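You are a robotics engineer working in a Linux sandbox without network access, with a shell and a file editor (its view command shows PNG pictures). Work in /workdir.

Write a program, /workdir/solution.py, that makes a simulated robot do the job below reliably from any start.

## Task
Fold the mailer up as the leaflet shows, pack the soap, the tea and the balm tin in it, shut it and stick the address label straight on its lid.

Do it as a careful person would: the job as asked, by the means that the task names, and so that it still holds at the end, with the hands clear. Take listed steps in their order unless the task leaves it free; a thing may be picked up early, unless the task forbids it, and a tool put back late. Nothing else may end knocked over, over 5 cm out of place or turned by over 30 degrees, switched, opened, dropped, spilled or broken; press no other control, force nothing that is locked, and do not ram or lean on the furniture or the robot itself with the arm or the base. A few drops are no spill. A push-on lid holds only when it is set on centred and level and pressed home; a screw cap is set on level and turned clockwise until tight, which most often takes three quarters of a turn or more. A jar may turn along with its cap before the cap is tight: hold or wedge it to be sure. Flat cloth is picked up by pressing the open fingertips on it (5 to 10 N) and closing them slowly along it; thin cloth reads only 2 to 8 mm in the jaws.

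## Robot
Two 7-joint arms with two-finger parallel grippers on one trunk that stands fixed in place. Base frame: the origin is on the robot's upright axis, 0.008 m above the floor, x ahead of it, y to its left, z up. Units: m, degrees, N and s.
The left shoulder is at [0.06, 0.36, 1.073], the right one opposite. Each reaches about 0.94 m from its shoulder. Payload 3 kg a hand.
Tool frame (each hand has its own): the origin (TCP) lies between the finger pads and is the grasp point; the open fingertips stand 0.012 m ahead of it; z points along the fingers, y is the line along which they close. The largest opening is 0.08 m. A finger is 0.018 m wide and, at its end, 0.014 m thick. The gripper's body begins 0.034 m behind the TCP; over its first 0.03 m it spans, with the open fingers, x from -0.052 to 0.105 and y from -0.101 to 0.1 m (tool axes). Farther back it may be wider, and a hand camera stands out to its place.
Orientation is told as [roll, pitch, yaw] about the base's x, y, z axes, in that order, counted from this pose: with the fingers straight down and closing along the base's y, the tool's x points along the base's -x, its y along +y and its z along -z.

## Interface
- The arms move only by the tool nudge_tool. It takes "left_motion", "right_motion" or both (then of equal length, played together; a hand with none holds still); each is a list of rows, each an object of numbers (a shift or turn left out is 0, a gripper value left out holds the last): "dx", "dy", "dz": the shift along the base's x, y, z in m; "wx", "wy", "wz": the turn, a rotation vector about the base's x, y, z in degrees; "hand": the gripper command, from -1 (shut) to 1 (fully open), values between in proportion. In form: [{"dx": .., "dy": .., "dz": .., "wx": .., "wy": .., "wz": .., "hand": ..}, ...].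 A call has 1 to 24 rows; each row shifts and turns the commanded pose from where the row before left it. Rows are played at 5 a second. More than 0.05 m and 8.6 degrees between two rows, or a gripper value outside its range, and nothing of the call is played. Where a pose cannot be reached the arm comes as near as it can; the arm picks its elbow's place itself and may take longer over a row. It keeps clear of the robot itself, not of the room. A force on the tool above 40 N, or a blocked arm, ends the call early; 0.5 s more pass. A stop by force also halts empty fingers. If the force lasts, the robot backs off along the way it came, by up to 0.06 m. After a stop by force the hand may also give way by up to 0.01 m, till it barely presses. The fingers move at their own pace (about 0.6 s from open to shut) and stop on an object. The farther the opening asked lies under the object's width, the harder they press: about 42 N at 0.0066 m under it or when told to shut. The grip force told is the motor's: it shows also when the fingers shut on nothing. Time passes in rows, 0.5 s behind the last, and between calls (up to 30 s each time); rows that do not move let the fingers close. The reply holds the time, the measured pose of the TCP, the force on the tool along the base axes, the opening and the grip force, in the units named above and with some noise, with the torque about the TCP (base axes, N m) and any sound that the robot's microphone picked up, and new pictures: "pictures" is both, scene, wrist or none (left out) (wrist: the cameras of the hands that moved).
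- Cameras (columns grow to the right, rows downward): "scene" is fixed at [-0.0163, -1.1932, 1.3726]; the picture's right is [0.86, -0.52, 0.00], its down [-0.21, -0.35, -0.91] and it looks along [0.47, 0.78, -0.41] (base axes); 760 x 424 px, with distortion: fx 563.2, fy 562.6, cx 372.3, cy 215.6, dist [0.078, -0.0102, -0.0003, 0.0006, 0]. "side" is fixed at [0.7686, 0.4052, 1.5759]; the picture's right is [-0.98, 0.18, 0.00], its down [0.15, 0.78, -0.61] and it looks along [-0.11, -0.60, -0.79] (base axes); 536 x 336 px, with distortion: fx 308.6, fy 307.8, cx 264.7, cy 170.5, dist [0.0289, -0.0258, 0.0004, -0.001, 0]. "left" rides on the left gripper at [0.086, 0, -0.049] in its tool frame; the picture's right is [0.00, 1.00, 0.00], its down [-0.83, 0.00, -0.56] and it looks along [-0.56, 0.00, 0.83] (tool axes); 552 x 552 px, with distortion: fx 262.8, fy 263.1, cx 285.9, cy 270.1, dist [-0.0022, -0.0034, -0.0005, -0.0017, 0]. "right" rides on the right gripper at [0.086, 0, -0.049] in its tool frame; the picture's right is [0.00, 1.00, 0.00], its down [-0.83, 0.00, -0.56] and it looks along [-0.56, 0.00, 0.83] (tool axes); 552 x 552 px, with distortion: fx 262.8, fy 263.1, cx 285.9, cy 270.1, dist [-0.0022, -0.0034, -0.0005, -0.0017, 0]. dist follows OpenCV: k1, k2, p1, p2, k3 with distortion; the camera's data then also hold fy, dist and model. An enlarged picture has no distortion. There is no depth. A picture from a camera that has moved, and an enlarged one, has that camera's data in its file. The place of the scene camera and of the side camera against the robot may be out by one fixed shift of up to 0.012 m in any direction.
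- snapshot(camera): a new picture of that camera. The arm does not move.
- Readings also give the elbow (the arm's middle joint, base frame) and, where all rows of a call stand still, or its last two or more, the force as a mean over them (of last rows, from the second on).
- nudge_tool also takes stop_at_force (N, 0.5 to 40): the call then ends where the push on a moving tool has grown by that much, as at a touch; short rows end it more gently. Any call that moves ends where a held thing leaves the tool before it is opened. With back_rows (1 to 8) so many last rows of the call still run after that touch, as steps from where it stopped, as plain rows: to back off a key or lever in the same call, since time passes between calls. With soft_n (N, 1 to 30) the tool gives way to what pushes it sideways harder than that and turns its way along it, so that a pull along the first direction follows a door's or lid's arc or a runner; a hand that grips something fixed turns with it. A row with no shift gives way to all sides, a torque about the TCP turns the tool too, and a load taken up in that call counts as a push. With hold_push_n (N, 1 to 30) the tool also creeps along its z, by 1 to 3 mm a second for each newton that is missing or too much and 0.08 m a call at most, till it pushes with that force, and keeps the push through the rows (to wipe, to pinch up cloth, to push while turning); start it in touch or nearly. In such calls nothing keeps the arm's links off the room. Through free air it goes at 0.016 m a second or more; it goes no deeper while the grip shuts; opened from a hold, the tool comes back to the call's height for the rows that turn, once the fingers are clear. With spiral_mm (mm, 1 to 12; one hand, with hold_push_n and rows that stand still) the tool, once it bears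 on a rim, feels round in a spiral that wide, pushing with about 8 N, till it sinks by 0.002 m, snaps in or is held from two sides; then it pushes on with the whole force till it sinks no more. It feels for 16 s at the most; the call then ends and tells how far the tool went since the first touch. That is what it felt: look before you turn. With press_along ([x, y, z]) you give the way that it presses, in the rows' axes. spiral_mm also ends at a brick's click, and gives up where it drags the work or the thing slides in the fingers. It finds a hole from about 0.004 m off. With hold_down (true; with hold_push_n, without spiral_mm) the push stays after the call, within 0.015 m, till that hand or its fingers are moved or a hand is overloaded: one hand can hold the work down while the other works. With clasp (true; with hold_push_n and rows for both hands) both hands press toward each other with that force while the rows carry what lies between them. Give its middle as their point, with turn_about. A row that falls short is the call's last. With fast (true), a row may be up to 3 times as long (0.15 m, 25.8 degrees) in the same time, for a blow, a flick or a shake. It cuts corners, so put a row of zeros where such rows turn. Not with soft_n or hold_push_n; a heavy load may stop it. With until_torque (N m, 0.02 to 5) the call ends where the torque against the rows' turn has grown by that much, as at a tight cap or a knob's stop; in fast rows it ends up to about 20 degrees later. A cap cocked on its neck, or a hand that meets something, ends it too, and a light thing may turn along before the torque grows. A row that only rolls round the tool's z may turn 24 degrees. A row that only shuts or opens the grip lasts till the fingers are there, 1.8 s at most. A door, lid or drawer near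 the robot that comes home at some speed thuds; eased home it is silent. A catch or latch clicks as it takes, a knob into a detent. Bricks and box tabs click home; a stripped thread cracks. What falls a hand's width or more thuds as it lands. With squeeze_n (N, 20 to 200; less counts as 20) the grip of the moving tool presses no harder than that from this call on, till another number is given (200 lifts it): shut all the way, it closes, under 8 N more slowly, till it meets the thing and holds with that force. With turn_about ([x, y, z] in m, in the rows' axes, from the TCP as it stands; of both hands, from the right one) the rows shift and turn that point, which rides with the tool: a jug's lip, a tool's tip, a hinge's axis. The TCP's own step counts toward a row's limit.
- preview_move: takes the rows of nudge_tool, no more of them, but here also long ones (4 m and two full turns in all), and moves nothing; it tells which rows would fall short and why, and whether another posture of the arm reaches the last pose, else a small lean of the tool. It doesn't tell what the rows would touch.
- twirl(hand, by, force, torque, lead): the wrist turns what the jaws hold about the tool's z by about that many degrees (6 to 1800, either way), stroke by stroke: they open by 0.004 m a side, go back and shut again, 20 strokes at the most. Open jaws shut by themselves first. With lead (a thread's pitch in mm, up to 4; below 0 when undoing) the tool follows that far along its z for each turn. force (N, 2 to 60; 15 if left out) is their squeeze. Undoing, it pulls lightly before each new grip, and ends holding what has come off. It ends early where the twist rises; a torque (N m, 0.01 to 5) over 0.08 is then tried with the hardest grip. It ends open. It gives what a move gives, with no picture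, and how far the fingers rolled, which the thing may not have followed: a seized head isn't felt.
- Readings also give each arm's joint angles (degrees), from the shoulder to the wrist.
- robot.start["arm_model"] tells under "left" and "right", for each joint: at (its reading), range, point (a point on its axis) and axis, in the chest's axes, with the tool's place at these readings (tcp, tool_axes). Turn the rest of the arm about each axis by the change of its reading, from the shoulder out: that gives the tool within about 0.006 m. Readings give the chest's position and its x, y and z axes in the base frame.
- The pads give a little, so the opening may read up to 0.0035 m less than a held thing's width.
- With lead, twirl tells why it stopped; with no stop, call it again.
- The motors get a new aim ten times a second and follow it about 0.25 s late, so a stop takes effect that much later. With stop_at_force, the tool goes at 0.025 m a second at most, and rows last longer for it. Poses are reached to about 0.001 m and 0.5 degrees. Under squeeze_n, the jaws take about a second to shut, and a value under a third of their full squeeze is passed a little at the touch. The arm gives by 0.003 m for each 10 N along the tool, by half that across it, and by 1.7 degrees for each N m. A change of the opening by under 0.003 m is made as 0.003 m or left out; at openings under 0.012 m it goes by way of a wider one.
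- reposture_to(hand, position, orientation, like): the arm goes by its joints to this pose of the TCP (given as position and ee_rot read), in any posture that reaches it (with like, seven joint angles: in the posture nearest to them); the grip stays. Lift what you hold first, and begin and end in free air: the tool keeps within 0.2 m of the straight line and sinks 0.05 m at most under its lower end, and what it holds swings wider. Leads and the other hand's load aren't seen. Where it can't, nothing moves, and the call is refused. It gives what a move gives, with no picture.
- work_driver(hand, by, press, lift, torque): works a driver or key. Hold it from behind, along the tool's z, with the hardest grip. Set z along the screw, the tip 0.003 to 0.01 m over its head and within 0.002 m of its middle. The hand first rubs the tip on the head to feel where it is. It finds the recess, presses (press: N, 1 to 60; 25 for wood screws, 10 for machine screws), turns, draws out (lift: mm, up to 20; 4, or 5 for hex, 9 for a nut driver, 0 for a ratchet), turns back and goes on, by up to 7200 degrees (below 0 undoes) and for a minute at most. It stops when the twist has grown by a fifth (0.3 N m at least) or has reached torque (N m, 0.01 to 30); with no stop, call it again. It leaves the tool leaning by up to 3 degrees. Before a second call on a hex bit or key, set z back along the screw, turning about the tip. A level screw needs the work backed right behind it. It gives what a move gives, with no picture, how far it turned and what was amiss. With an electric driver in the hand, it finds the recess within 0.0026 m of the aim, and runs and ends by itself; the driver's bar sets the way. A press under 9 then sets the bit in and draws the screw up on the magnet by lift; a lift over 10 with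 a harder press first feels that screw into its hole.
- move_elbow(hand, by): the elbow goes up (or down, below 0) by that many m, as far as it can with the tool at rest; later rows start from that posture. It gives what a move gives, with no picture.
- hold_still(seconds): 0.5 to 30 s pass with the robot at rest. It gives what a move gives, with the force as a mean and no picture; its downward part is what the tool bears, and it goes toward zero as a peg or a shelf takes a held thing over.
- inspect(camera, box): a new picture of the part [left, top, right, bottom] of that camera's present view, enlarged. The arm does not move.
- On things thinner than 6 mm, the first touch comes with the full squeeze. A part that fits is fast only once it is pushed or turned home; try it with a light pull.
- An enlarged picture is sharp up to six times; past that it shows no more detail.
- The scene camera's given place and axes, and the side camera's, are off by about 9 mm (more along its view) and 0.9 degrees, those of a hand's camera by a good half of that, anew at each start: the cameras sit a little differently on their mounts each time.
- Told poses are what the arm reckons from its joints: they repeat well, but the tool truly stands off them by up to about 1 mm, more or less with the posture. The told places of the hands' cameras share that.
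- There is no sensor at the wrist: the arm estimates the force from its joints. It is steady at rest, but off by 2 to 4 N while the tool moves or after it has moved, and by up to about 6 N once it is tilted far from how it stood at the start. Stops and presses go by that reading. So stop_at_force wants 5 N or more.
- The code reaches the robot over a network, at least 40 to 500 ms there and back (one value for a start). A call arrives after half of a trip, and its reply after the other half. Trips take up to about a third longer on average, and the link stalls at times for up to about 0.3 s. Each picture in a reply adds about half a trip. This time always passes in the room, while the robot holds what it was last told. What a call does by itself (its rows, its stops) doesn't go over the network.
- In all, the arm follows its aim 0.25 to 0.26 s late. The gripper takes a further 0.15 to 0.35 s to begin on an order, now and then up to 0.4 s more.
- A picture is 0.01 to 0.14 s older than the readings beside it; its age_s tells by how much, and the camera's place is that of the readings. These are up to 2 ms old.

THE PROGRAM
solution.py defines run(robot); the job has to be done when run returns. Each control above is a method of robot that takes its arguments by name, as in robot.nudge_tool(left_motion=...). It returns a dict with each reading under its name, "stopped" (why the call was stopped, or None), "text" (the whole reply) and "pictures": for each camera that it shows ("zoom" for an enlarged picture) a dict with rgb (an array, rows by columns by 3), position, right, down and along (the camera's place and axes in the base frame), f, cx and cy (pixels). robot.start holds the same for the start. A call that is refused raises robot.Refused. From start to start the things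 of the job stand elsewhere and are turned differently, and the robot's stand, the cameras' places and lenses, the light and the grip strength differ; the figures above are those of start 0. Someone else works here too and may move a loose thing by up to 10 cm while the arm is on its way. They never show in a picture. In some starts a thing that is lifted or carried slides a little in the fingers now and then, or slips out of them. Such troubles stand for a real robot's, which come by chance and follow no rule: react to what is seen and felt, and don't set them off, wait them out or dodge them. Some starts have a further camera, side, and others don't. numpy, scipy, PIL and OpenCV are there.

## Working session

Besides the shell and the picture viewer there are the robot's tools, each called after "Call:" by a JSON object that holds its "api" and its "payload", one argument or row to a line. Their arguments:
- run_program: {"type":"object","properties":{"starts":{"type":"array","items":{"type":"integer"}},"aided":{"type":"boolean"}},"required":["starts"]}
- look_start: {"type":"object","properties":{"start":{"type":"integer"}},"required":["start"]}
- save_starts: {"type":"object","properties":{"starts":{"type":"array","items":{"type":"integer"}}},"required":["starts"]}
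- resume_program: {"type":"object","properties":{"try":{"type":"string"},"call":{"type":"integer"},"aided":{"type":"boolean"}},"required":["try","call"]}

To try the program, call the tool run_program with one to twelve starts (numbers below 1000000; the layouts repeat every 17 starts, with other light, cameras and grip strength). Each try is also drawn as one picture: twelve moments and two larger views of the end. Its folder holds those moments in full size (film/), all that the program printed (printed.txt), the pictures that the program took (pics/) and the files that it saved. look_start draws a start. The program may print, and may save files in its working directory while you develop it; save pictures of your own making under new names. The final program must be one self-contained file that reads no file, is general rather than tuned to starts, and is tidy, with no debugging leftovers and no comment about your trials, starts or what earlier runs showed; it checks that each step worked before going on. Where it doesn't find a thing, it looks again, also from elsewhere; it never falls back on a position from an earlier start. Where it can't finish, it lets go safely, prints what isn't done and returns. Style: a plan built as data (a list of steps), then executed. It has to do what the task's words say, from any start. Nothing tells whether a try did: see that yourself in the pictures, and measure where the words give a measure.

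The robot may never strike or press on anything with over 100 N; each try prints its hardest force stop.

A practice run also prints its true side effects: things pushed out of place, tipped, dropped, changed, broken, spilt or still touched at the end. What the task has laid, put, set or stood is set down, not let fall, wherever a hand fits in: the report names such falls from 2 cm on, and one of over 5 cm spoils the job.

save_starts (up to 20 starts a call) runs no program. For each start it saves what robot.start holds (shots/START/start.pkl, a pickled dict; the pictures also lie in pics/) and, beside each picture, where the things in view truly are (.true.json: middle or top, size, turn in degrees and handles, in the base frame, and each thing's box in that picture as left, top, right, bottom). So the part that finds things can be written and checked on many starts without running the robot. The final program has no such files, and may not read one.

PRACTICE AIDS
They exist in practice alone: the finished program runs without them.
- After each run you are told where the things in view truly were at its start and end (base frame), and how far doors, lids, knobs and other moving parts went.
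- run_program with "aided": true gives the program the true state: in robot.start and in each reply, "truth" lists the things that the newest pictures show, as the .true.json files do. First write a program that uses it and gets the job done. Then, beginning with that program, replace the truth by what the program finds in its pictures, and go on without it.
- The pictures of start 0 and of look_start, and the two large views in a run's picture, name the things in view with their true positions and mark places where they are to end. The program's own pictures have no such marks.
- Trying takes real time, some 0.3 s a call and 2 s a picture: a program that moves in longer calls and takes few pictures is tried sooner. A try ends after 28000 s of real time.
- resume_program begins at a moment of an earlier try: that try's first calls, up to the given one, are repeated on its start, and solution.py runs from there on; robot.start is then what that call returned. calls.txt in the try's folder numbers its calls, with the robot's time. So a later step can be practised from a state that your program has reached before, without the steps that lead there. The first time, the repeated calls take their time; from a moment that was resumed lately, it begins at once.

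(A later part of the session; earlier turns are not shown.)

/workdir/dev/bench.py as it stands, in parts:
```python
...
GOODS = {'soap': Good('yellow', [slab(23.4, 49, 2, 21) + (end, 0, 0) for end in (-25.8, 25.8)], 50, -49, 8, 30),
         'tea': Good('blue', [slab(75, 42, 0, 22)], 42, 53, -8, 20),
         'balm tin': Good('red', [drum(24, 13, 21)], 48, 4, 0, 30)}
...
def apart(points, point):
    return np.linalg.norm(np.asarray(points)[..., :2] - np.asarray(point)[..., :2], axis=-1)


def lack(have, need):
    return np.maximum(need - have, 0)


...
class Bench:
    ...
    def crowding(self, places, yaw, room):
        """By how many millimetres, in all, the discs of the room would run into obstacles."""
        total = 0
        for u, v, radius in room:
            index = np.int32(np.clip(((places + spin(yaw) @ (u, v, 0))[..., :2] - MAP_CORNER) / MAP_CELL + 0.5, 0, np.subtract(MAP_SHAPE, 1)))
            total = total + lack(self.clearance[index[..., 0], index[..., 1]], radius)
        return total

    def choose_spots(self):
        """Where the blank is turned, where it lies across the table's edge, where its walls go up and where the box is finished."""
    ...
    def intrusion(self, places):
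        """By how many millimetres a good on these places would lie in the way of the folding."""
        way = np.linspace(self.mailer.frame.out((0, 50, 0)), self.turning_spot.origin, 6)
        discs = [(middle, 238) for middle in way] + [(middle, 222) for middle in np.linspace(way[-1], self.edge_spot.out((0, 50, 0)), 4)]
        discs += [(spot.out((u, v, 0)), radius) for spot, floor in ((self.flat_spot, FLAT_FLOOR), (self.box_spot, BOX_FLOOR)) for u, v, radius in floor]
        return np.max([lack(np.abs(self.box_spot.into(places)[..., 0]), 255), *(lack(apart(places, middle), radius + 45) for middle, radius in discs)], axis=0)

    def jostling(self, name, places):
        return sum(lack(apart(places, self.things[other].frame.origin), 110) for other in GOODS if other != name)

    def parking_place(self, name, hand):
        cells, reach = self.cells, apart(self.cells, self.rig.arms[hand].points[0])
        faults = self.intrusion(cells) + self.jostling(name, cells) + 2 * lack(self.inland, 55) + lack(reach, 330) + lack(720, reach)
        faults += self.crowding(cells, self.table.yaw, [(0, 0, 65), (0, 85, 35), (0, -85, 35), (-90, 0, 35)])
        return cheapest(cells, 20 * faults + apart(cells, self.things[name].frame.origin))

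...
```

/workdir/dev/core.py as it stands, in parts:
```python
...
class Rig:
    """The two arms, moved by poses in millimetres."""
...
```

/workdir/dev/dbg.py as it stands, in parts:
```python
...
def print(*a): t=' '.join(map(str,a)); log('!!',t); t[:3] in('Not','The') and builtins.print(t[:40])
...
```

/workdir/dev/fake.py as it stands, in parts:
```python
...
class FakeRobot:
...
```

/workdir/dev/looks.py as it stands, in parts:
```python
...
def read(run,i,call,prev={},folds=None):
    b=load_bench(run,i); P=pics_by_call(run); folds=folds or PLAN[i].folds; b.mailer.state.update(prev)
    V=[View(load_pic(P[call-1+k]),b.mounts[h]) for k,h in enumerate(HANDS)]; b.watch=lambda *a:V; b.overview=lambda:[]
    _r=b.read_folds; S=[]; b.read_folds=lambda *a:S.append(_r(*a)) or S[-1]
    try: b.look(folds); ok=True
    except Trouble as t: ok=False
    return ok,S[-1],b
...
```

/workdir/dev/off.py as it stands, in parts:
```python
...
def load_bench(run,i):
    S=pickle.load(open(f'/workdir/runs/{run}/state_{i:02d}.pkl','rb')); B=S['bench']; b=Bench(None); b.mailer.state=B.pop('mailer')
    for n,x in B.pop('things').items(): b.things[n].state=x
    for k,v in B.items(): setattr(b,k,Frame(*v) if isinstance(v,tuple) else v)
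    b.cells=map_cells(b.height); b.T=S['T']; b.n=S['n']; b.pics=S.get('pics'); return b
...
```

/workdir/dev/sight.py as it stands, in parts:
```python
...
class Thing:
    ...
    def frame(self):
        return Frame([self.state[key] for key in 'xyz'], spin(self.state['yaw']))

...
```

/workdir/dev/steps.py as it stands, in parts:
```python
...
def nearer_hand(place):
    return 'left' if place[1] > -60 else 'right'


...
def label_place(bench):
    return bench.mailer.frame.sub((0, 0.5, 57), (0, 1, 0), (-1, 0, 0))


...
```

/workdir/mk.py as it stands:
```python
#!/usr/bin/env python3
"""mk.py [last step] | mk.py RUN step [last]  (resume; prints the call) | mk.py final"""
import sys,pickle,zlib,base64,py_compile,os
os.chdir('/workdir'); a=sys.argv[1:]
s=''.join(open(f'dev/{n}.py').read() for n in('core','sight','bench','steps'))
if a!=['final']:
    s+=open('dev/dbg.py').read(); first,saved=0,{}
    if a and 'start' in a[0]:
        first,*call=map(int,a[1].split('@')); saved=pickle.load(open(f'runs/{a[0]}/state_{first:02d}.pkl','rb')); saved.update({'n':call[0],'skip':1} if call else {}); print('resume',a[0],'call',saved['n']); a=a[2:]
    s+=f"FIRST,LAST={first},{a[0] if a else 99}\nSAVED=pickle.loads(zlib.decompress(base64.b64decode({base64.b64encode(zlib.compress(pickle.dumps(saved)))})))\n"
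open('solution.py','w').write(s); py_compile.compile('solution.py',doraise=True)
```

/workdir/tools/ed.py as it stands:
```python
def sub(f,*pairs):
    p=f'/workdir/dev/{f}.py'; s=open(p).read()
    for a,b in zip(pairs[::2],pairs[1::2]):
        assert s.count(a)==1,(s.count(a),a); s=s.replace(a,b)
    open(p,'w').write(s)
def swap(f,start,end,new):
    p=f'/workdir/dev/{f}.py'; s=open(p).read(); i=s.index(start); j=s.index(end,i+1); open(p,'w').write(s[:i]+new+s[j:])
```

```bash
cd /workdir && cat > /tmp/park.py <<'E'
import sys; sys.argv=['x']
exec(open('/workdir/dev/fake.py').read())
import glob,os
best={}
for f in sorted(glob.glob('/workdir/runs/*/state_01.pkl')):
    r=f.split('/')[-2]; best[int(r.split('start')[1])%17]=r
def pp(self,name,hand,lo):
    cells, reach = self.cells, apart(self.cells, self.rig.arms[hand].points[0])
    other = self.intrusion(cells) + self.jostling(name, cells) + 2 * lack(self.inland, 55) + lack(720, reach)
    other += self.crowding(cells, self.table.yaw, [(0, 0, 65), (0, 85, 35), (0, -85, 35), (-90, 0, 35)])
    cost=20*(other+lack(reach,330))+lo*lack(reach,390)+apart(cells, self.things[name].frame.origin)
    i=np.unravel_index(cost.argmin(),cost.shape); return cells[i],other[i]
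for L,run in sorted(best.items()):
    out=[]
    for lo in (0,6):
        try:
            r=FakeRobot(L); rig=Rig(r); b=load_bench(run,1); b.rig=rig; b.choose_spots()
        except Exception as e: print(run,e); break
        s=''
        for name in GOODS:
            t=b.things[name]; spot=t.frame.origin; hand=nearer_hand(spot)
            if max(b.intrusion(spot), b.jostling(name, spot), apart(spot, rig.arms[hand].points[0]) - 730) > 8:
                p,f=pp(b,name,hand,lo); t.state.update(x=p[0],y=p[1]); s+=f' {name[:4]} {apart(spot,rig.arms[hand].points[0]):.0f}>{apart(p,rig.arms[hand].points[0]):.0f}(f{f:.0f})'
            else: s+=f' {name[:4]} {apart(spot,rig.arms[hand].points[0]):.0f}'
        out.append(s)
    print(L,run,' | '.join(out if len(set(out))>1 else out[:1]))
E
python3 /tmp/park.py
```

```text
0 111_start1700  soap 545>609(f0) tea 805>718(f0) balm 685
1 112_start3401  soap 656>683(f0) tea 571>612(f0) balm 521>532(f0)
2 112_start3402  soap 517>600(f0) tea 522>473(f0) balm 581
3 112_start3403  soap 444>586(f0) tea 413>437(f0) balm 431
4 112_start3404  soap 512>605(f0) tea 428>464(f0) balm 607>598(f0)
5 092_start22  soap 456>607(f0) tea 527>718(f0) balm 375>377(f0) |  soap 456>607(f0) tea 527>718(f0) balm 375>391(f0)
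6 112_start3406  soap 722>718(f1) tea 655 balm 671
7 086_start24  soap 439>442(f0) tea 660>654(f0) balm 435>433(f0)
8 106_start25  soap 516>605(f0) tea 680>717(f0) balm 546
9 106_start26  soap 635>654(f0) tea 450>489(f0) balm 355>341(f0) |  soap 635>654(f0) tea 450>489(f0) balm 355>390(f0)
10 112_start3410  soap 455>336(f0) tea 644>639(f0) balm 353 |  soap 455>592(f0) tea 644>640(f0) balm 353
11 109_start28  soap 753>719(f0) tea 539>549(f0) balm 503
12 108_start29  soap 578>656(f0) tea 579>584(f0) balm 514
13 108_start30  soap 747>720(f0) tea 647 balm 575
14 109_start31  soap 658>650(f0) tea 484>380(f0) balm 319 |  soap 658>650(f0) tea 484>505(f0) balm 319
15 109_start32  soap 545>613(f0) tea 720>718(f0) balm 579>565(f0)
16 109_start33  soap 427>351(f0) tea 531>576(f0) balm 631 |  soap 427>398(f0) tea 531>576(f0) balm 631
```

```bash
cd /workdir && python3 - <<'E'
exec(open('/workdir/tools/ed.py').read())
sub('bench','lack(reach, 330)','lack(reach, 385)')
sub('steps','sub((0, 0.5, 57)','sub((0, 2, 57)')
E
./mk.py final; sed -i 's/lack(reach,330))+lo\*lack(reach,390)/lack(reach,330+lo*55\/6))/' /tmp/park.py; python3 /tmp/park.py | grep '|'; ls runs/112_start3404/film; grep -i -A12 '"address label"' shots/4/pics/*scene*.true.json | tr -d '\n ' | cut -c1-900
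```

```text
5 092_start22  soap 456>607(f0) tea 527>718(f0) balm 375>377(f0) |  soap 456>607(f0) tea 527>718(f0) balm 375>386(f0)
9 106_start26  soap 635>654(f0) tea 450>489(f0) balm 355>341(f0) |  soap 635>654(f0) tea 450>489(f0) balm 355>386(f0)
10 112_start3410  soap 455>336(f0) tea 644>639(f0) balm 353 |  soap 455>592(f0) tea 644>640(f0) balm 353
14 109_start31  soap 658>650(f0) tea 484>380(f0) balm 319 |  soap 658>650(f0) tea 484>388(f0) balm 319
16 109_start33  soap 427>351(f0) tea 531>576(f0) balm 631 |  soap 427>385(f0) tea 531>576(f0) balm 631
00_0s.png
01_41s.png
02_81s.png
03_118s.png
04_168s.png
05_242s.png
06_338s.png
07_471s.png
08_649s.png
09_763s.png
10_896s.png
11_1031s.png
{"time_s":0.0,"things":[{"name":"mailer","centre":[0.642,-0.071,0.751],"size":[0.206,0.105,0.003],"yaw":-21.0,"tilt":0,"foot_top_z":[0.749,0.752],"box":[305,292,440,321]},{"name":"soap","centre":[0.519,0.134,0.76],"size":[0.076,0.05,0.022],"yaw":52.0,"tilt":0,"foot_top_z":[0.749,0.771],"box":[246,259,287,284]},{"name":"mailerinside","top":[0.644,-0.068,0.752],"size":[0.162,0.078],"yaw":-21.0},{"name":"tea","centre":[0.48,0.281,0.76],"size":[0.042,0.075,0.022],"yaw":-155.0,"tilt":0,"foot_top_z":[0.749,0.771],"box":[213,242,252,263]},{"name":"balmtin","centre":[0.658,-0.254,0.76],"size":[0.048,0.048,0.021],"yaw":151.0,"tilt":0,"foot_top_z":[0.749,0.77],"box":[419,331,454,362]},{"name":"addresslabel","centre":[0.832,-0.342,0.824],"size":[0.06,0.085,0.0],"yaw":-119.0,"tilt":0,"foot_top_z":[0.824,0.825],"box":[553,295,636,315]},{"name":"mailerleftfrontear","centre":[0.499,-0.1,0.751],"handles
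```

View /workdir/runs/112_start3404/film.png

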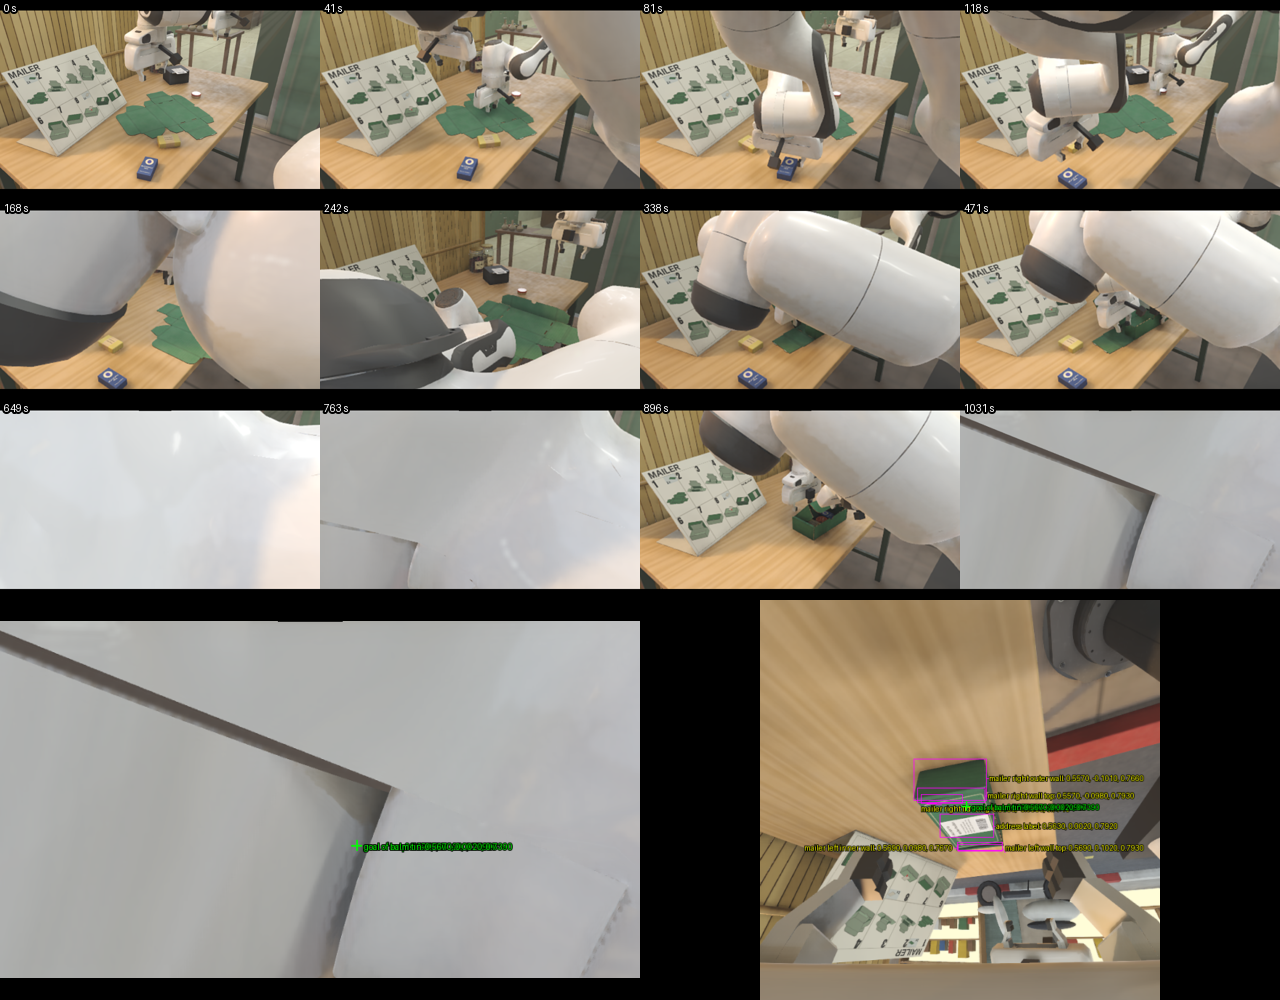

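```bash
cd /workdir && python3 - <<'E'
import json,glob
names=set()
for f in glob.glob('shots/*/pics/*.true.json'):
    d=json.load(open(f))
    for t in d['things']: names.add(t['name'])
    ks=set(d)
print(ks,sorted(names))
E
ls *.md notes* 2>/dev/null; ls | head -60; find . -iname '*leaf*' | head
```

```text
{'things', 'time_s'} ['address label', 'balm tin', 'label feeder', 'leaflet', 'mailer', 'mailer back wall', 'mailer front wall', 'mailer inside', 'mailer left back ear', 'mailer left front ear', 'mailer left inner wall', 'mailer left lid wing', 'mailer left outer wall', 'mailer left wall top', 'mailer lid', 'mailer right back ear', 'mailer right front ear', 'mailer right inner wall', 'mailer right lid wing', 'mailer right outer wall', 'mailer right wall top', 'mailer tuck flap', 'soap', 'tea']
__pycache__
dev
mk.py
pics
runs
shots
solution.py
start0
tools
```

```bash
cd /workdir; ls pics | head -40; ls runs/001* runs/002* | head -40
```

```text
runs/002_start1:
calls.txt
film
film.png
pics
printed.txt
solution.pyls: cannot access 'runs/001*': No such file or directory
```

```bash
cd /workdir && ls -la pics runs/002_start1/pics | head -40; find runs -name '*zoom*.png' | head -20; ls runs | head -8
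```

```text
pics:
total 8
drwxr-xr-x 2 agent agent 4096 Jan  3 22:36 .
drwxr-xr-x 9 agent agent 4096 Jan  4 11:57 ..

runs/002_start1/pics:
total 4228
drwxr-xr-x 2 agent agent   4096 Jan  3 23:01 .
drwxr-xr-x 4 agent agent   4096 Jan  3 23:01 ..
-rw-r--r-- 1 agent agent    274 Jan  1  1970 000_left.json
-rw-r--r-- 1 agent agent 428729 Jan  1  1970 000_left.png
-rw-r--r-- 1 agent agent    276 Jan  1  1970 000_right.json
-rw-r--r-- 1 agent agent 414542 Jan  1  1970 000_right.png
-rw-r--r-- 1 agent agent    277 Jan  1  1970 000_scene.json
-rw-r--r-- 1 agent agent 411815 Jan  1  1970 000_scene.png
-rw-r--r-- 1 agent agent    275 Jan  1  1970 000_side.json
-rw-r--r-- 1 agent agent 243235 Jan  1  1970 000_side.png
-rw-r--r-- 1 agent agent    199 Jan  1  1970 001_zoom.json
-rw-r--r-- 1 agent agent 435222 Jan  1  1970 001_zoom.png
-rw-r--r-- 1 agent agent    199 Jan  1  1970 002_zoom.json
-rw-r--r-- 1 agent agent 400496 Jan  1  1970 002_zoom.png
-rw-r--r-- 1 agent agent    201 Jan  1  1970 003_zoom.json
-rw-r--r-- 1 agent agent 392533 Jan  1  1970 003_zoom.png
-rw-r--r-- 1 agent agent    200 Jan  1  1970 004_zoom.json
-rw-r--r-- 1 agent agent 412961 Jan  1  1970 004_zoom.png
-rw-r--r-- 1 agent agent    201 Jan  1  1970 005_zoom.json
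-rw-r--r-- 1 agent agent 398308 Jan  1  1970 005_zoom.png
-rw-r--r-- 1 agent agent    201 Jan  1  1970 006_zoom.json
-rw-r--r-- 1 agent agent 351142 Jan  1  1970 006_zoom.png
-rw-r--r-- 1 agent agent    199 Jan  1  1970 007_zoom.json
-rw-r--r-- 1 agent agent 366666 Jan  1  1970 007_zoom.png
runs/069_start15/pics/291_zoom.png
runs/069_start15/pics/293_zoom.png
runs/052_start15/pics/117_zoom.png
runs/053_start15/pics/143_zoom.png
runs/053_start15/pics/131_zoom.png
runs/053_start15/pics/139_zoom.png
runs/094_start25/pics/290_zoom.png
runs/094_start25/pics/288_zoom.png
runs/094_start25/pics/281_zoom.png
runs/094_start25/pics/286_zoom.png
runs/094_start25/pics/283_zoom.png
runs/094_start25/pics/279_zoom.png
runs/066_start15/pics/245_zoom.png
runs/066_start15/pics/243_zoom.png
runs/038_start15/pics/062_zoom.png
runs/038_start15/pics/066_zoom.png
runs/095_start25/pics/292_zoom.png
runs/095_start25/pics/304_zoom.png
runs/095_start25/pics/301_zoom.png
runs/095_start25/pics/298_zoom.png
002_start1
003_start1
004_start1
005_start1
006_start1
007_start1
008_start1
009_start1
```

View /workdir/runs/112_start3404/film/00_0s.png

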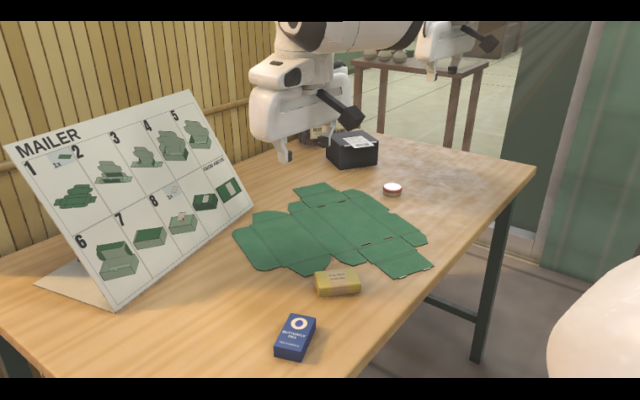

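```bash
cd /workdir && ./mk.py final && cp solution.py dev/final_v3.py && grep -c "" solution.py && grep -n "truth\|open(\|pickle\|imwrite" solution.py
```

```text
1518
```

Call:
{"api": "run_program", "payload": {
  "starts": [5108,5109,5110,5111,5112,5113,5114,5115,5116,5100,5105,5107]
}}

```text
start 5108: the program ran to its end; ended at 963 s after 491 calls; force stops 0; side effects: none; picture: runs/113_start5108/film.png
truly, at the start (base frame, m): mailer middle [0.625, -0.158, 0.739], turned -55.0 degrees; soap middle [0.538, 0.168, 0.748], turned -120.0 degrees; mailer inside top [0.629, -0.156, 0.74], turned -55.0 degrees; tea middle [0.708, 0.154, 0.748], turned -131.0 degrees; balm tin middle [0.601, -0.423, 0.748], turned -12.0 degrees; address label middle [0.783, -0.531, 0.812], turned -67.0 degrees; mailer left inner wall middle [0.514, -0.001, 0.739], turned to -0.0 degrees (shut 90.0, open 0.0); mailer left back ear middle [0.619, -0.013, 0.739], turned to 0.0 degrees (shut 90.0, open 0.0); mailer left lid wing middle [0.691, 0.025, 0.739], turned to 0.0 degrees (shut 90.0, open 0.0); mailer left wall top middle [0.532, -0.026, 0.739], turned to -0.0 degrees (shut 90.0, open 0.0); mailer right front ear middle [0.632, -0.304, 0.739], turned to -0.0 degrees (shut 90.0, open 0.0); mailer left outer wall middle [0.55, -0.051, 0.739], turned to -0.0 degrees (shut 90.0, open 0.0); mailer front wall middle [0.56, -0.204, 0.739], turned to 0.0 degrees (shut 90.0, open 0.0); mailer right outer wall middle [0.701, -0.265, 0.739], turned to -0.0 degrees (shut 90.0, open 0.0); mailer right wall top middle [0.719, -0.291, 0.739], turned to -0.0 degrees (shut 90.0, open 0.0); mailer right inner wall middle [0.736, -0.315, 0.739], turned to 0.0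 degrees (shut 90.0, open 0.0)
truly, at the end (base frame, m): mailer middle [0.568, 0.005, 0.739], turned -93.0 degrees; soap middle [0.571, 0.055, 0.751], turned -3.0 degrees; mailer inside top [0.572, 0.004, 0.74], turned -93.0 degrees; tea middle [0.564, -0.048, 0.751], turned -94.0 degrees; balm tin middle [0.564, 0.003, 0.751], turned -30.0 degrees; address label middle [0.567, 0.006, 0.793], turned -93.0 degrees; mailer right wall top middle [0.562, -0.095, 0.794], turned to 85.1 degrees (shut 90.0, open 0.0); mailer left wall top middle [0.574, 0.105, 0.794], turned to 82.1 degrees (shut 90.0, open 0.0); mailer right front ear middle [0.532, -0.094, 0.765], turned to 89.4 degrees (shut 90.0, open 0.0); mailer left front ear middle [0.545, 0.106, 0.765], turned to 89.5 degrees (shut 90.0, open 0.0); mailer right outer wall middle [0.562, -0.099, 0.766], turned to 89.5 degrees (shut 90.0, open 0.0); mailer right inner wall middle [0.563, -0.092, 0.767], turned to 94.1 degrees (shut 90.0, open 0.0); mailer right lid wing middle [0.564, -0.086, 0.771], turned to 94.0 degrees (shut 90.0, open 0.0); mailer left outer wall middle [0.575, 0.108, 0.766], turned to 89.5 degrees (shut 90.0, open 0.0); mailer left inner wall middle [0.574, 0.101, 0.768], turned to 97.1 degrees (shut 90.0, open 0.0); mailer left lid wing middle [0.575, 0.095, 0.771], turned to 94.1 degrees (shut 90.0, open 0.0)
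truly, parts that move: mailer left inner wall turns from 90 (shut) to 0 (open) degrees: -0 at the start, -0.2 to 105.9 on the way, 97.1 at the end; mailer left back ear turns from 90 (shut) to 0 (open) degrees: 0 at the start, -8.4 to 146.1 on the way, 89.5 at the end; mailer left lid wing turns from 90 (shut) to 0 (open) degrees: 0 at the start, -1.4 to 172 on the way, 94.1 at the end; mailer left wall top turns from 90 (shut) to 0 (open) degrees: -0 at the start, -0.3 to 99.3 on the way, 82.1 at the end; mailer right front ear turns from 90 (shut) to 0 (open) degrees: -0 at the start, -0.9 to 172 on the way, 89.4 at the end; mailer left outer wall turns from 90 (shut) to 0 (open) degrees: -0 at the start, -2.2 to 90.4 on the way, 89.5 at the end; mailer front wall turns from 90 (shut) to 0 (open) degrees: 0 at the start, 0 to 89.8 on the way, 89.3 at the end; mailer right outer wall turns from 90 (shut) to 0 (open) degrees: -0 at the start, -0.7 to 90.4 on the way, 89.5 at the end
The mailer is folded, packed, shut and labelled.

start 5109: the program ran to its end; ended at 1067 s after 503 calls; force stops 0; side effects: none; picture: runs/113_start5109/film.png
truly, at the start (base frame, m): mailer middle [0.555, -0.116, 0.736], turned 98.0 degrees; soap middle [0.677, 0.214, 0.746], turned -165.0 degrees; mailer inside top [0.551, -0.117, 0.738], turned 98.0 degrees; tea middle [0.505, 0.309, 0.746], turned -176.0 degrees; balm tin middle [0.414, -0.363, 0.745], turned 80.0 degrees; address label middle [0.654, -0.417, 0.81], turned -82.0 degrees; label feeder middle [0.694, -0.412, 0.772], turned -82.0 degrees; mailer left inner wall middle [0.583, -0.306, 0.736], turned to 0.0 degrees (shut 90.0, open 0.0); mailer left wall top middle [0.578, -0.276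, 0.736], turned to 0.0 degrees (shut 90.0, open 0.0); mailer left outer wall middle [0.574, -0.246, 0.736], turned to -0.0 degrees (shut 90.0, open 0.0); mailer left back ear middle [0.495, -0.249, 0.736], turned to 0.0 degrees (shut 90.0, open 0.0); mailer left front ear middle [0.65, -0.226, 0.736], turned to -0.0 degrees (shut 90.0, open 0.0); mailer left lid wing middle [0.413, -0.25, 0.736], turned to 0.0 degrees (shut 90.0, open 0.0); mailer right inner wall middle [0.526, 0.074, 0.736], turned to 0.0 degrees (shut 90.0, open 0.0); mailer right wall top middle [0.531, 0.044, 0.736], turned to 0.0 degrees (shut 90.0, open 0.0); mailer right front ear middle [0.614, 0.017, 0.736], turned to -0.0 degrees (shut 90.0, open 0.0)
truly, at the end (base frame, m): mailer middle [0.567, 0.004, 0.736], turned -95.0 degrees; soap middle [0.57, 0.051, 0.749], turned 175.0 degrees; mailer inside top [0.571, 0.003, 0.738], turned -95.0 degrees; tea middle [0.561, -0.047, 0.749], turned -95.0 degrees; balm tin middle [0.563, 0.001, 0.748], turned 44.0 degrees; address label middle [0.567, 0.006, 0.791], turned -95.0 degrees; mailer right wall top middle [0.559, -0.096, 0.792], turned to 87.7 degrees (shut 90.0, open 0.0); mailer left wall top middle [0.576, 0.104, 0.792], turned to 85.5 degrees (shut 90.0, open 0.0); mailer right front ear middle [0.529, -0.093, 0.763], turned to 89.4 degrees (shut 90.0, open 0.0); mailer right outer wall middle [0.558, -0.099, 0.764], turned to 89.5 degrees (shut 90.0, open 0.0); mailer left front ear middle [0.546, 0.106, 0.763], turned to 89.4 degrees (shut 90.0, open 0.0); mailer right inner wall middle [0.559, -0.092, 0.765], turned to 91.5 degrees (shut 90.0, open 0.0); mailer right lid wing middle [0.56, -0.086, 0.769], turned to 95.2 degrees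 (shut 90.0, open 0.0); mailer left outer wall middle [0.576, 0.107, 0.764], turned to 89.5 degrees (shut 90.0, open 0.0); mailer left inner wall middle [0.575, 0.1, 0.765], turned to 93.7 degrees (shut 90.0, open 0.0); mailer left lid wing middle [0.576, 0.094, 0.769], turned to 94.8 degrees (shut 90.0, open 0.0)
truly, parts that move: mailer left inner wall turns from 90 (shut) to 0 (open) degrees: 0 at the start, -0.3 to 105.9 on the way, 93.7 at the end; mailer left wall top turns from 90 (shut) to 0 (open) degrees: 0 at the start, -0.6 to 99.3 on the way, 85.5 at the end; mailer left outer wall turns from 90 (shut) to 0 (open) degrees: -0 at the start, -3 to 90.4 on the way, 89.5 at the end; mailer left back ear turns from 90 (shut) to 0 (open) degrees: 0 at the start, -8.7 to 145.7 on the way, 89.5 at the end; mailer left front ear turns from 90 (shut) to 0 (open) degrees: -0 at the start, -0.8 to 171.9 on the way, 89.4 at the end; mailer left lid wing turns from 90 (shut) to 0 (open) degrees: 0 at the start, -1.4 to 172 on the way, 94.8 at the end; mailer right inner wall turns from 90 (shut) to 0 (open) degrees: 0 at the start, -0.7 to 101.8 on the way, 91.5 at the end; mailer right wall top turns from 90 (shut) to 0 (open) degrees: 0 at the start, -1.3 to 99.6 on the way, 87.7 at the end
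The mailer is folded, packed, shut and labelled.

start 5110: the program ran to its end; ended at 979 s after 493 calls; force stops 0; side effects: none; picture: runs/113_start5110/film.png
truly, at the start (base frame, m): mailer middle [0.493, -0.151, 0.736], turned -107.0 degrees; soap middle [0.494, 0.229, 0.746], turned -35.0 degrees; mailer inside top [0.497, -0.152, 0.738], turned -107.0 degrees; tea middle [0.648, 0.1, 0.746], turned -177.0 degrees; balm tin middle [0.393, -0.474, 0.745], turned 167.0 degrees; address label middle [0.617, -0.407, 0.81], turned -110.0 degrees; mailer left inner wall middle [0.549, 0.033, 0.736], turned to 0.0 degrees (shut 90.0, open 0.0); mailer left wall top middle [0.541, 0.004, 0.736], turned to 0.0 degrees (shut 90.0, open 0.0); mailer left outer wall middle [0.532, -0.025, 0.736], turned to -0.0 degrees (shut 90.0, open 0.0); mailer left back ear middle [0.604, -0.056, 0.736], turned to 0.0 degrees (shut 90.0, open 0.0); mailer right inner wall middle [0.437, -0.334, 0.736], turned to 0.0 degrees (shut 90.0, open 0.0); mailer right wall top middle [0.446, -0.305, 0.736], turned to 0.0 degrees (shut 90.0, open 0.0); mailer right outer wall middle [0.455, -0.276, 0.736], turned to -0.0 degrees (shut 90.0, open 0.0); mailer right front ear middle [0.382, -0.245, 0.736], turned to -0.0 degrees (shut 90.0, open 0.0); mailer left front ear middle [0.454, -0.01, 0.736], turned to -0.0 degrees (shut 90.0, open 0.0); mailer left lid wing middle [0.678, -0.09, 0.736], turned to 0.0 degrees (shut 90.0, open 0.0)
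truly, at the end (base frame, m): mailer middle [0.565, -0.009, 0.736], turned -95.0 degrees; soap middle [0.569, 0.041, 0.749], turned -6.0 degrees; mailer inside top [0.569, -0.009, 0.738], turned -95.0 degrees; tea middle [0.559, -0.06, 0.749], turned -96.0 degrees; balm tin middle [0.564, -0.013, 0.748], turned 146.0 degrees; address label middle [0.566, -0.01, 0.791], turned -95.0 degrees; mailer right wall top middle [0.556, -0.109, 0.791], turned to 88.3 degrees (shut 90.0, open 0.0); mailer left wall top middle [0.575, 0.091, 0.791], turned to 87.6 degrees (shut 90.0, open 0.0); mailer right front ear middle [0.526, -0.106, 0.763], turned to 89.4 degrees (shut 90.0, open 0.0); mailer left front ear middle [0.545, 0.094, 0.763], turned to 89.4 degrees (shut 90.0, open 0.0); mailer right outer wall middle [0.556, -0.112, 0.764], turned to 89.5 degrees (shut 90.0, open 0.0); mailer right inner wall middle [0.556, -0.105, 0.765], turned to 90.9 degrees (shut 90.0, open 0.0); mailer right lid wing middle [0.558, -0.099, 0.769], turned to 94.8 degrees (shut 90.0, open 0.0); mailer left outer wall middle [0.575, 0.094, 0.764], turned to 89.5 degrees (shut 90.0, open 0.0); mailer left lid wing middle [0.575, 0.081, 0.769], turned to 95.1 degrees (shut 90.0, open 0.0); mailer left inner wall middle [0.575, 0.087, 0.765], turned to 91.6 degrees (shut 90.0, open 0.0)
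truly, parts that move: mailer left inner wall turns from 90 (shut) to 0 (open) degrees: 0 at the start, -0.2 to 107.8 on the way, 91.6 at the end; mailer left wall top turns from 90 (shut) to 0 (open) degrees: 0 at the start, -0.5 to 99.2 on the way, 87.6 at the end; mailer left outer wall turns from 90 (shut) to 0 (open) degrees: -0 at the start, -3.3 to 90.4 on the way, 89.5 at the end; mailer left back ear turns from 90 (shut) to 0 (open) degrees: 0 at the start, -10.6 to 148 on the way, 89.5 at the end; mailer right inner wall turns from 90 (shut) to 0 (open) degrees: 0 at the start, -0.3 to 103.2 on the way, 90.9 at the end; mailer right wall top turns from 90 (shut) to 0 (open) degrees: 0 at the start, -0.6 to 99.4 on the way, 88.3 at the end; mailer right outer wall turns from 90 (shut) to 0 (open) degrees: -0 at the start, -2 to 90.4 on the way, 89.5 at the end; mailer right front ear turns from 90 (shut) to 0 (open) degrees: -0 at the start, -1 to 170.3 on the way, 89.4 at the end
The mailer is folded, packed, shut and labelled.

start 5111: the program ran to its end; ended at 1027 s after 505 calls; force stops 0; side effects: none; picture: runs/113_start5111/film.png
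truly, at the start (base frame, m): mailer middle [0.604, -0.078, 0.736], turned -146.0 degrees; soap middle [0.803, 0.237, 0.745], turned 65.0 degrees; mailer inside top [0.606, -0.081, 0.737], turned -146.0 degrees; tea middle [0.597, 0.367, 0.745], turned -47.0 degrees; balm tin middle [0.553, -0.455, 0.745], turned -34.0 degrees; address label middle [0.799, -0.372, 0.809], turned -61.0 degrees; mailer left front ear middle [0.662, 0.056, 0.736], turned to -0.0 degrees (shut 90.0, open 0.0); mailer right back ear middle [0.545, -0.211, 0.736], turned to 0.0 degrees (shut 90.0, open 0.0); mailer right wall top middle [0.469, -0.168, 0.736], turned to -0.0 degrees (shut 90.0, open 0.0); mailer right inner wall middle [0.444, -0.184, 0.736], turned to -0.0 degrees (shut 90.0, open 0.0); mailer right outer wall middle [0.495, -0.151, 0.736], turned to -0.0 degrees (shut 90.0, open 0.0); mailer right lid wing middle [0.599, -0.273, 0.736], turned to 0.0 degrees (shut 90.0, open 0.0); mailer front wall middle [0.559, -0.012, 0.736], turned to -0.0 degrees (shut 90.0, open 0.0); mailer right front ear middle [0.458, -0.081, 0.736], turned to -0.0 degrees (shut 90.0, open 0.0); mailer back wall middle [0.648, -0.145, 0.736], turned to -0.0 degrees (shut 90.0, open 0.0); mailer left outer wall middle [0.713, -0.005, 0.736], turned to -0.0 degrees (shut 90.0, open 0.0)
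truly, at the end (base frame, m): mailer middle [0.577, -0.005, 0.736], turned -94.0 degrees; soap middle [0.579, 0.043, 0.748], turned -4.0 degrees; mailer inside top [0.581, -0.005, 0.737], turned -94.0 degrees; tea middle [0.572, -0.058, 0.748], turned -93.0 degrees; balm tin middle [0.573, -0.009, 0.748], turned -53.0 degrees; address label middle [0.578, -0.005, 0.79], turned -94.0 degrees; mailer right wall top middle [0.571, -0.105, 0.791], turned to 87.0 degrees (shut 90.0, open 0.0); mailer left wall top middle [0.584, 0.095, 0.791], turned to 82.3 degrees (shut 90.0, open 0.0); mailer right front ear middle [0.541, -0.103, 0.762], turned to 89.4 degrees (shut 90.0, open 0.0); mailer left front ear middle [0.554, 0.097, 0.762], turned to 89.5 degrees (shut 90.0, open 0.0); mailer right outer wall middle [0.57, -0.108, 0.763], turned to 89.5 degrees (shut 90.0, open 0.0); mailer right inner wall middle [0.571, -0.101, 0.764], turned to 92.2 degrees (shut 90.0, open 0.0); mailer right lid wing middle [0.572, -0.095, 0.768], turned to 94.3 degrees (shut 90.0, open 0.0); mailer left outer wall middle [0.584, 0.098, 0.763], turned to 89.5 degrees (shut 90.0, open 0.0); mailer left inner wall middle [0.584, 0.091, 0.765], turned to 96.8 degrees (shut 90.0, open 0.0); mailer left lid wing middle [0.584, 0.085, 0.769], turned to 94.6 degrees (shut 90.0, open 0.0)
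truly, parts that move: mailer left front ear turns from 90 (shut) to 0 (open) degrees: -0 at the start, -1 to 169 on the way, 89.5 at the end; mailer right back ear turns from 90 (shut) to 0 (open) degrees: 0 at the start, -8.9 to 147 on the way, 89.5 at the end; mailer right wall top turns from 90 (shut) to 0 (open) degrees: -0 at the start, -0.7 to 99.4 on the way, 87 at the end; mailer right inner wall turns from 90 (shut) to 0 (open) degrees: -0 at the start, -0.4 to 106.1 on the way, 92.2 at the end; mailer right outer wall turns from 90 (shut) to 0 (open) degrees: -0 at the start, -1.3 to 90.4 on the way, 89.5 at the end; mailer right lid wing turns from 90 (shut) to 0 (open) degrees: 0 at the start, -1.4 to 172 on the way, 94.3 at the end; mailer front wall turns from 90 (shut) to 0 (open) degrees: -0 at the start, -0 to 90 on the way, 89.3 at the end; mailer right front ear turns from 90 (shut) to 0 (open) degrees: -0 at the start, -1 to 172 on the way, 89.4 at the end
The mailer is folded, packed, shut and labelled.

start 5112: the program ran to its end; ended at 1058 s after 512 calls; force stops 1, the hardest at 40 N; side effects: none; picture: runs/113_start5112/film.png
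truly, at the start (base frame, m): mailer middle [0.611, -0.223, 0.749], turned 154.0 degrees; soap middle [0.533, 0.028, 0.759], turned -64.0 degrees; mailer inside top [0.609, -0.226, 0.751], turned 154.0 degrees; tea middle [0.615, 0.195, 0.759], turned -162.0 degrees; balm tin middle [0.495, -0.636, 0.758], turned -111.0 degrees; address label middle [0.724, -0.475, 0.823], turned -127.0 degrees; mailer right lid wing middle [0.441, -0.317, 0.749], turned to 0.0 degrees (shut 90.0, open 0.0); mailer lid middle [0.542, -0.366, 0.749], turned to -0.0 degrees (shut 90.0, open 0.0); mailer tuck flap middle [0.509, -0.433, 0.749], turned to -0.0 degrees (shut 90.0, open 0.0); mailer right back ear middle [0.466, -0.24, 0.749], turned to 0.0 degrees (shut 90.0, open 0.0); mailer back wall middle [0.576, -0.295, 0.749], turned to -0.0 degrees (shut 90.0, open 0.0); mailer right front ear middle [0.534, -0.099, 0.749], turned to -0.0 degrees (shut 90.0, open 0.0); mailer right outer wall middle [0.493, -0.166, 0.749], turned to -0.0 degrees (shut 90.0, open 0.0); mailer right wall top middle [0.465, -0.152, 0.749], turned to 0.0 degrees (shut 90.0, open 0.0); mailer right inner wall middle [0.438, -0.139, 0.749], turned to 0.0 degrees (shut 90.0, open 0.0); mailer left lid wing middle [0.642, -0.415, 0.749], turned to 0.0 degrees (shut 90.0, open 0.0)
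truly, at the end (base frame, m): mailer middle [0.571, -0.011, 0.749], turned -95.0 degrees; soap middle [0.574, 0.036, 0.762], turned -5.0 degrees; mailer inside top [0.575, -0.011, 0.751], turned -95.0 degrees; tea middle [0.564, -0.067, 0.762], turned -94.0 degrees; balm tin middle [0.566, -0.016, 0.761], turned -147.0 degrees; address label middle [0.574, -0.013, 0.804], turned -95.0 degrees; mailer right wall top middle [0.562, -0.111, 0.805], turned to 85.3 degrees (shut 90.0, open 0.0); mailer left wall top middle [0.579, 0.089, 0.805], turned to 84.9 degrees (shut 90.0, open 0.0); mailer left front ear middle [0.549, 0.091, 0.776], turned to 89.4 degrees (shut 90.0, open 0.0); mailer right front ear middle [0.533, -0.108, 0.776], turned to 89.4 degrees (shut 90.0, open 0.0); mailer right outer wall middle [0.562, -0.114, 0.777], turned to 89.5 degrees (shut 90.0, open 0.0); mailer left outer wall middle [0.579, 0.092, 0.777], turned to 89.5 degrees (shut 90.0, open 0.0); mailer right inner wall middle [0.563, -0.107, 0.778], turned to 93.9 degrees (shut 90.0, open 0.0); mailer right lid wing middle [0.564, -0.101, 0.783], turned to 94.5 degrees (shut 90.0, open 0.0); mailer left inner wall middle [0.579, 0.085, 0.778], turned to 94.4 degrees (shut 90.0, open 0.0); mailer left lid wing middle [0.579, 0.079, 0.783], turned to 96.0 degrees (shut 90.0, open 0.0)
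truly, parts that move: mailer right lid wing turns from 90 (shut) to 0 (open) degrees: 0 at the start, -1.5 to 172 on the way, 94.5 at the end; mailer lid turns from 90 (shut) to 0 (open) degrees: -0 at the start, -38.9 to 91.5 on the way, 91.5 at the end; mailer tuck flap turns from 90 (shut) to 0 (open) degrees: -0 at the start, -0.1 to 106.7 on the way, 88 at the end; mailer right back ear turns from 90 (shut) to 0 (open) degrees: 0 at the start, -10.3 to 151 on the way, 89.5 at the end; mailer back wall turns from 90 (shut) to 0 (open) degrees: -0 at the start, -0 to 140.6 on the way, 90.7 at the end; mailer right front ear turns from 90 (shut) to 0 (open) degrees: -0 at the start, -0.9 to 170.8 on the way, 89.4 at the end; mailer right outer wall turns from 90 (shut) to 0 (open) degrees: -0 at the start, -1.6 to 90.5 on the way, 89.5 at the end; mailer right wall top turns from 90 (shut) to 0 (open) degrees: 0 at the start, -0.9 to 99.5 on the way, 85.3 at the end
Could not pack the balm tin: the balm tin is not in the hand.
After trying to pack the balm tin, the balm tin does not show in the box.
Could not stick the label on: stopped in row 18 (left hand): the force on the tool passed its limit at 40 N (the readings are from after the stop); the commanded pose is now the measured one.
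The mailer is folded, packed, shut and labelled.

start 5113: the program ran to its end; ended at 1055 s after 478 calls; force stops 0; side effects: none; picture: runs/113_start5113/film.png
truly, at the start (base frame, m): mailer middle [0.638, -0.206, 0.741], turned -81.0 degrees; soap middle [0.755, 0.089, 0.75], turned -4.0 degrees; mailer inside top [0.642, -0.205, 0.742], turned -81.0 degrees; tea middle [0.702, 0.293, 0.75], turned -117.0 degrees; balm tin middle [0.605, -0.534, 0.75], turned 63.0 degrees; address label middle [0.738, -0.465, 0.814], turned -82.0 degrees; mailer right front ear middle [0.58, -0.34, 0.741], turned to -0.0 degrees (shut 90.0, open 0.0); mailer left inner wall middle [0.606, -0.017, 0.741], turned to 0.0 degrees (shut 90.0, open 0.0); mailer front wall middle [0.559, -0.219, 0.741], turned to -0.0 degrees (shut 90.0, open 0.0); mailer right wall top middle [0.664, -0.366, 0.741], turned to 0.0 degrees (shut 90.0, open 0.0); mailer right outer wall middle [0.659, -0.335, 0.741], turned to -0.0 degrees (shut 90.0, open 0.0); mailer right inner wall middle [0.669, -0.396, 0.741], turned to 0.0 degrees (shut 90.0, open 0.0); mailer left wall top middle [0.611, -0.046, 0.741], turned to 0.0 degrees (shut 90.0, open 0.0); mailer left outer wall middle [0.616, -0.077, 0.741], turned to -0.0 degrees (shut 90.0, open 0.0); mailer left back ear middle [0.695, -0.072, 0.741], turned to 0.0 degrees (shut 90.0, open 0.0); mailer left front ear middle [0.54, -0.098, 0.741], turned to -0.0 degrees (shut 90.0, open 0.0)
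truly, at the end (base frame, m): mailer middle [0.568, 0.002, 0.741], turned -93.0 degrees; soap middle [0.57, 0.05, 0.753], turned -3.0 degrees; mailer inside top [0.572, 0.002, 0.742], turned -93.0 degrees; tea middle [0.565, -0.051, 0.753], turned -93.0 degrees; balm tin middle [0.563, -0.001, 0.753], turned 45.0 degrees; address label middle [0.57, 0.002, 0.795], turned -93.0 degrees; mailer right wall top middle [0.563, -0.098, 0.796], turned to 87.5 degrees (shut 90.0, open 0.0); mailer left wall top middle [0.572, 0.102, 0.796], turned to 82.5 degrees (shut 90.0, open 0.0); mailer right front ear middle [0.534, -0.097, 0.767], turned to 89.4 degrees (shut 90.0, open 0.0); mailer left front ear middle [0.542, 0.103, 0.767], turned to 89.5 degrees (shut 90.0, open 0.0); mailer right outer wall middle [0.563, -0.101, 0.768], turned to 89.5 degrees (shut 90.0, open 0.0); mailer right inner wall middle [0.564, -0.094, 0.769], turned to 91.8 degrees (shut 90.0, open 0.0); mailer right lid wing middle [0.565, -0.088, 0.773], turned to 96.2 degrees (shut 90.0, open 0.0); mailer left outer wall middle [0.572, 0.105, 0.768], turned to 89.5 degrees (shut 90.0, open 0.0); mailer left inner wall middle [0.572, 0.098, 0.77], turned to 96.7 degrees (shut 90.0, open 0.0); mailer left lid wing middle [0.573, 0.092, 0.773], turned to 94.9 degrees (shut 90.0, open 0.0)
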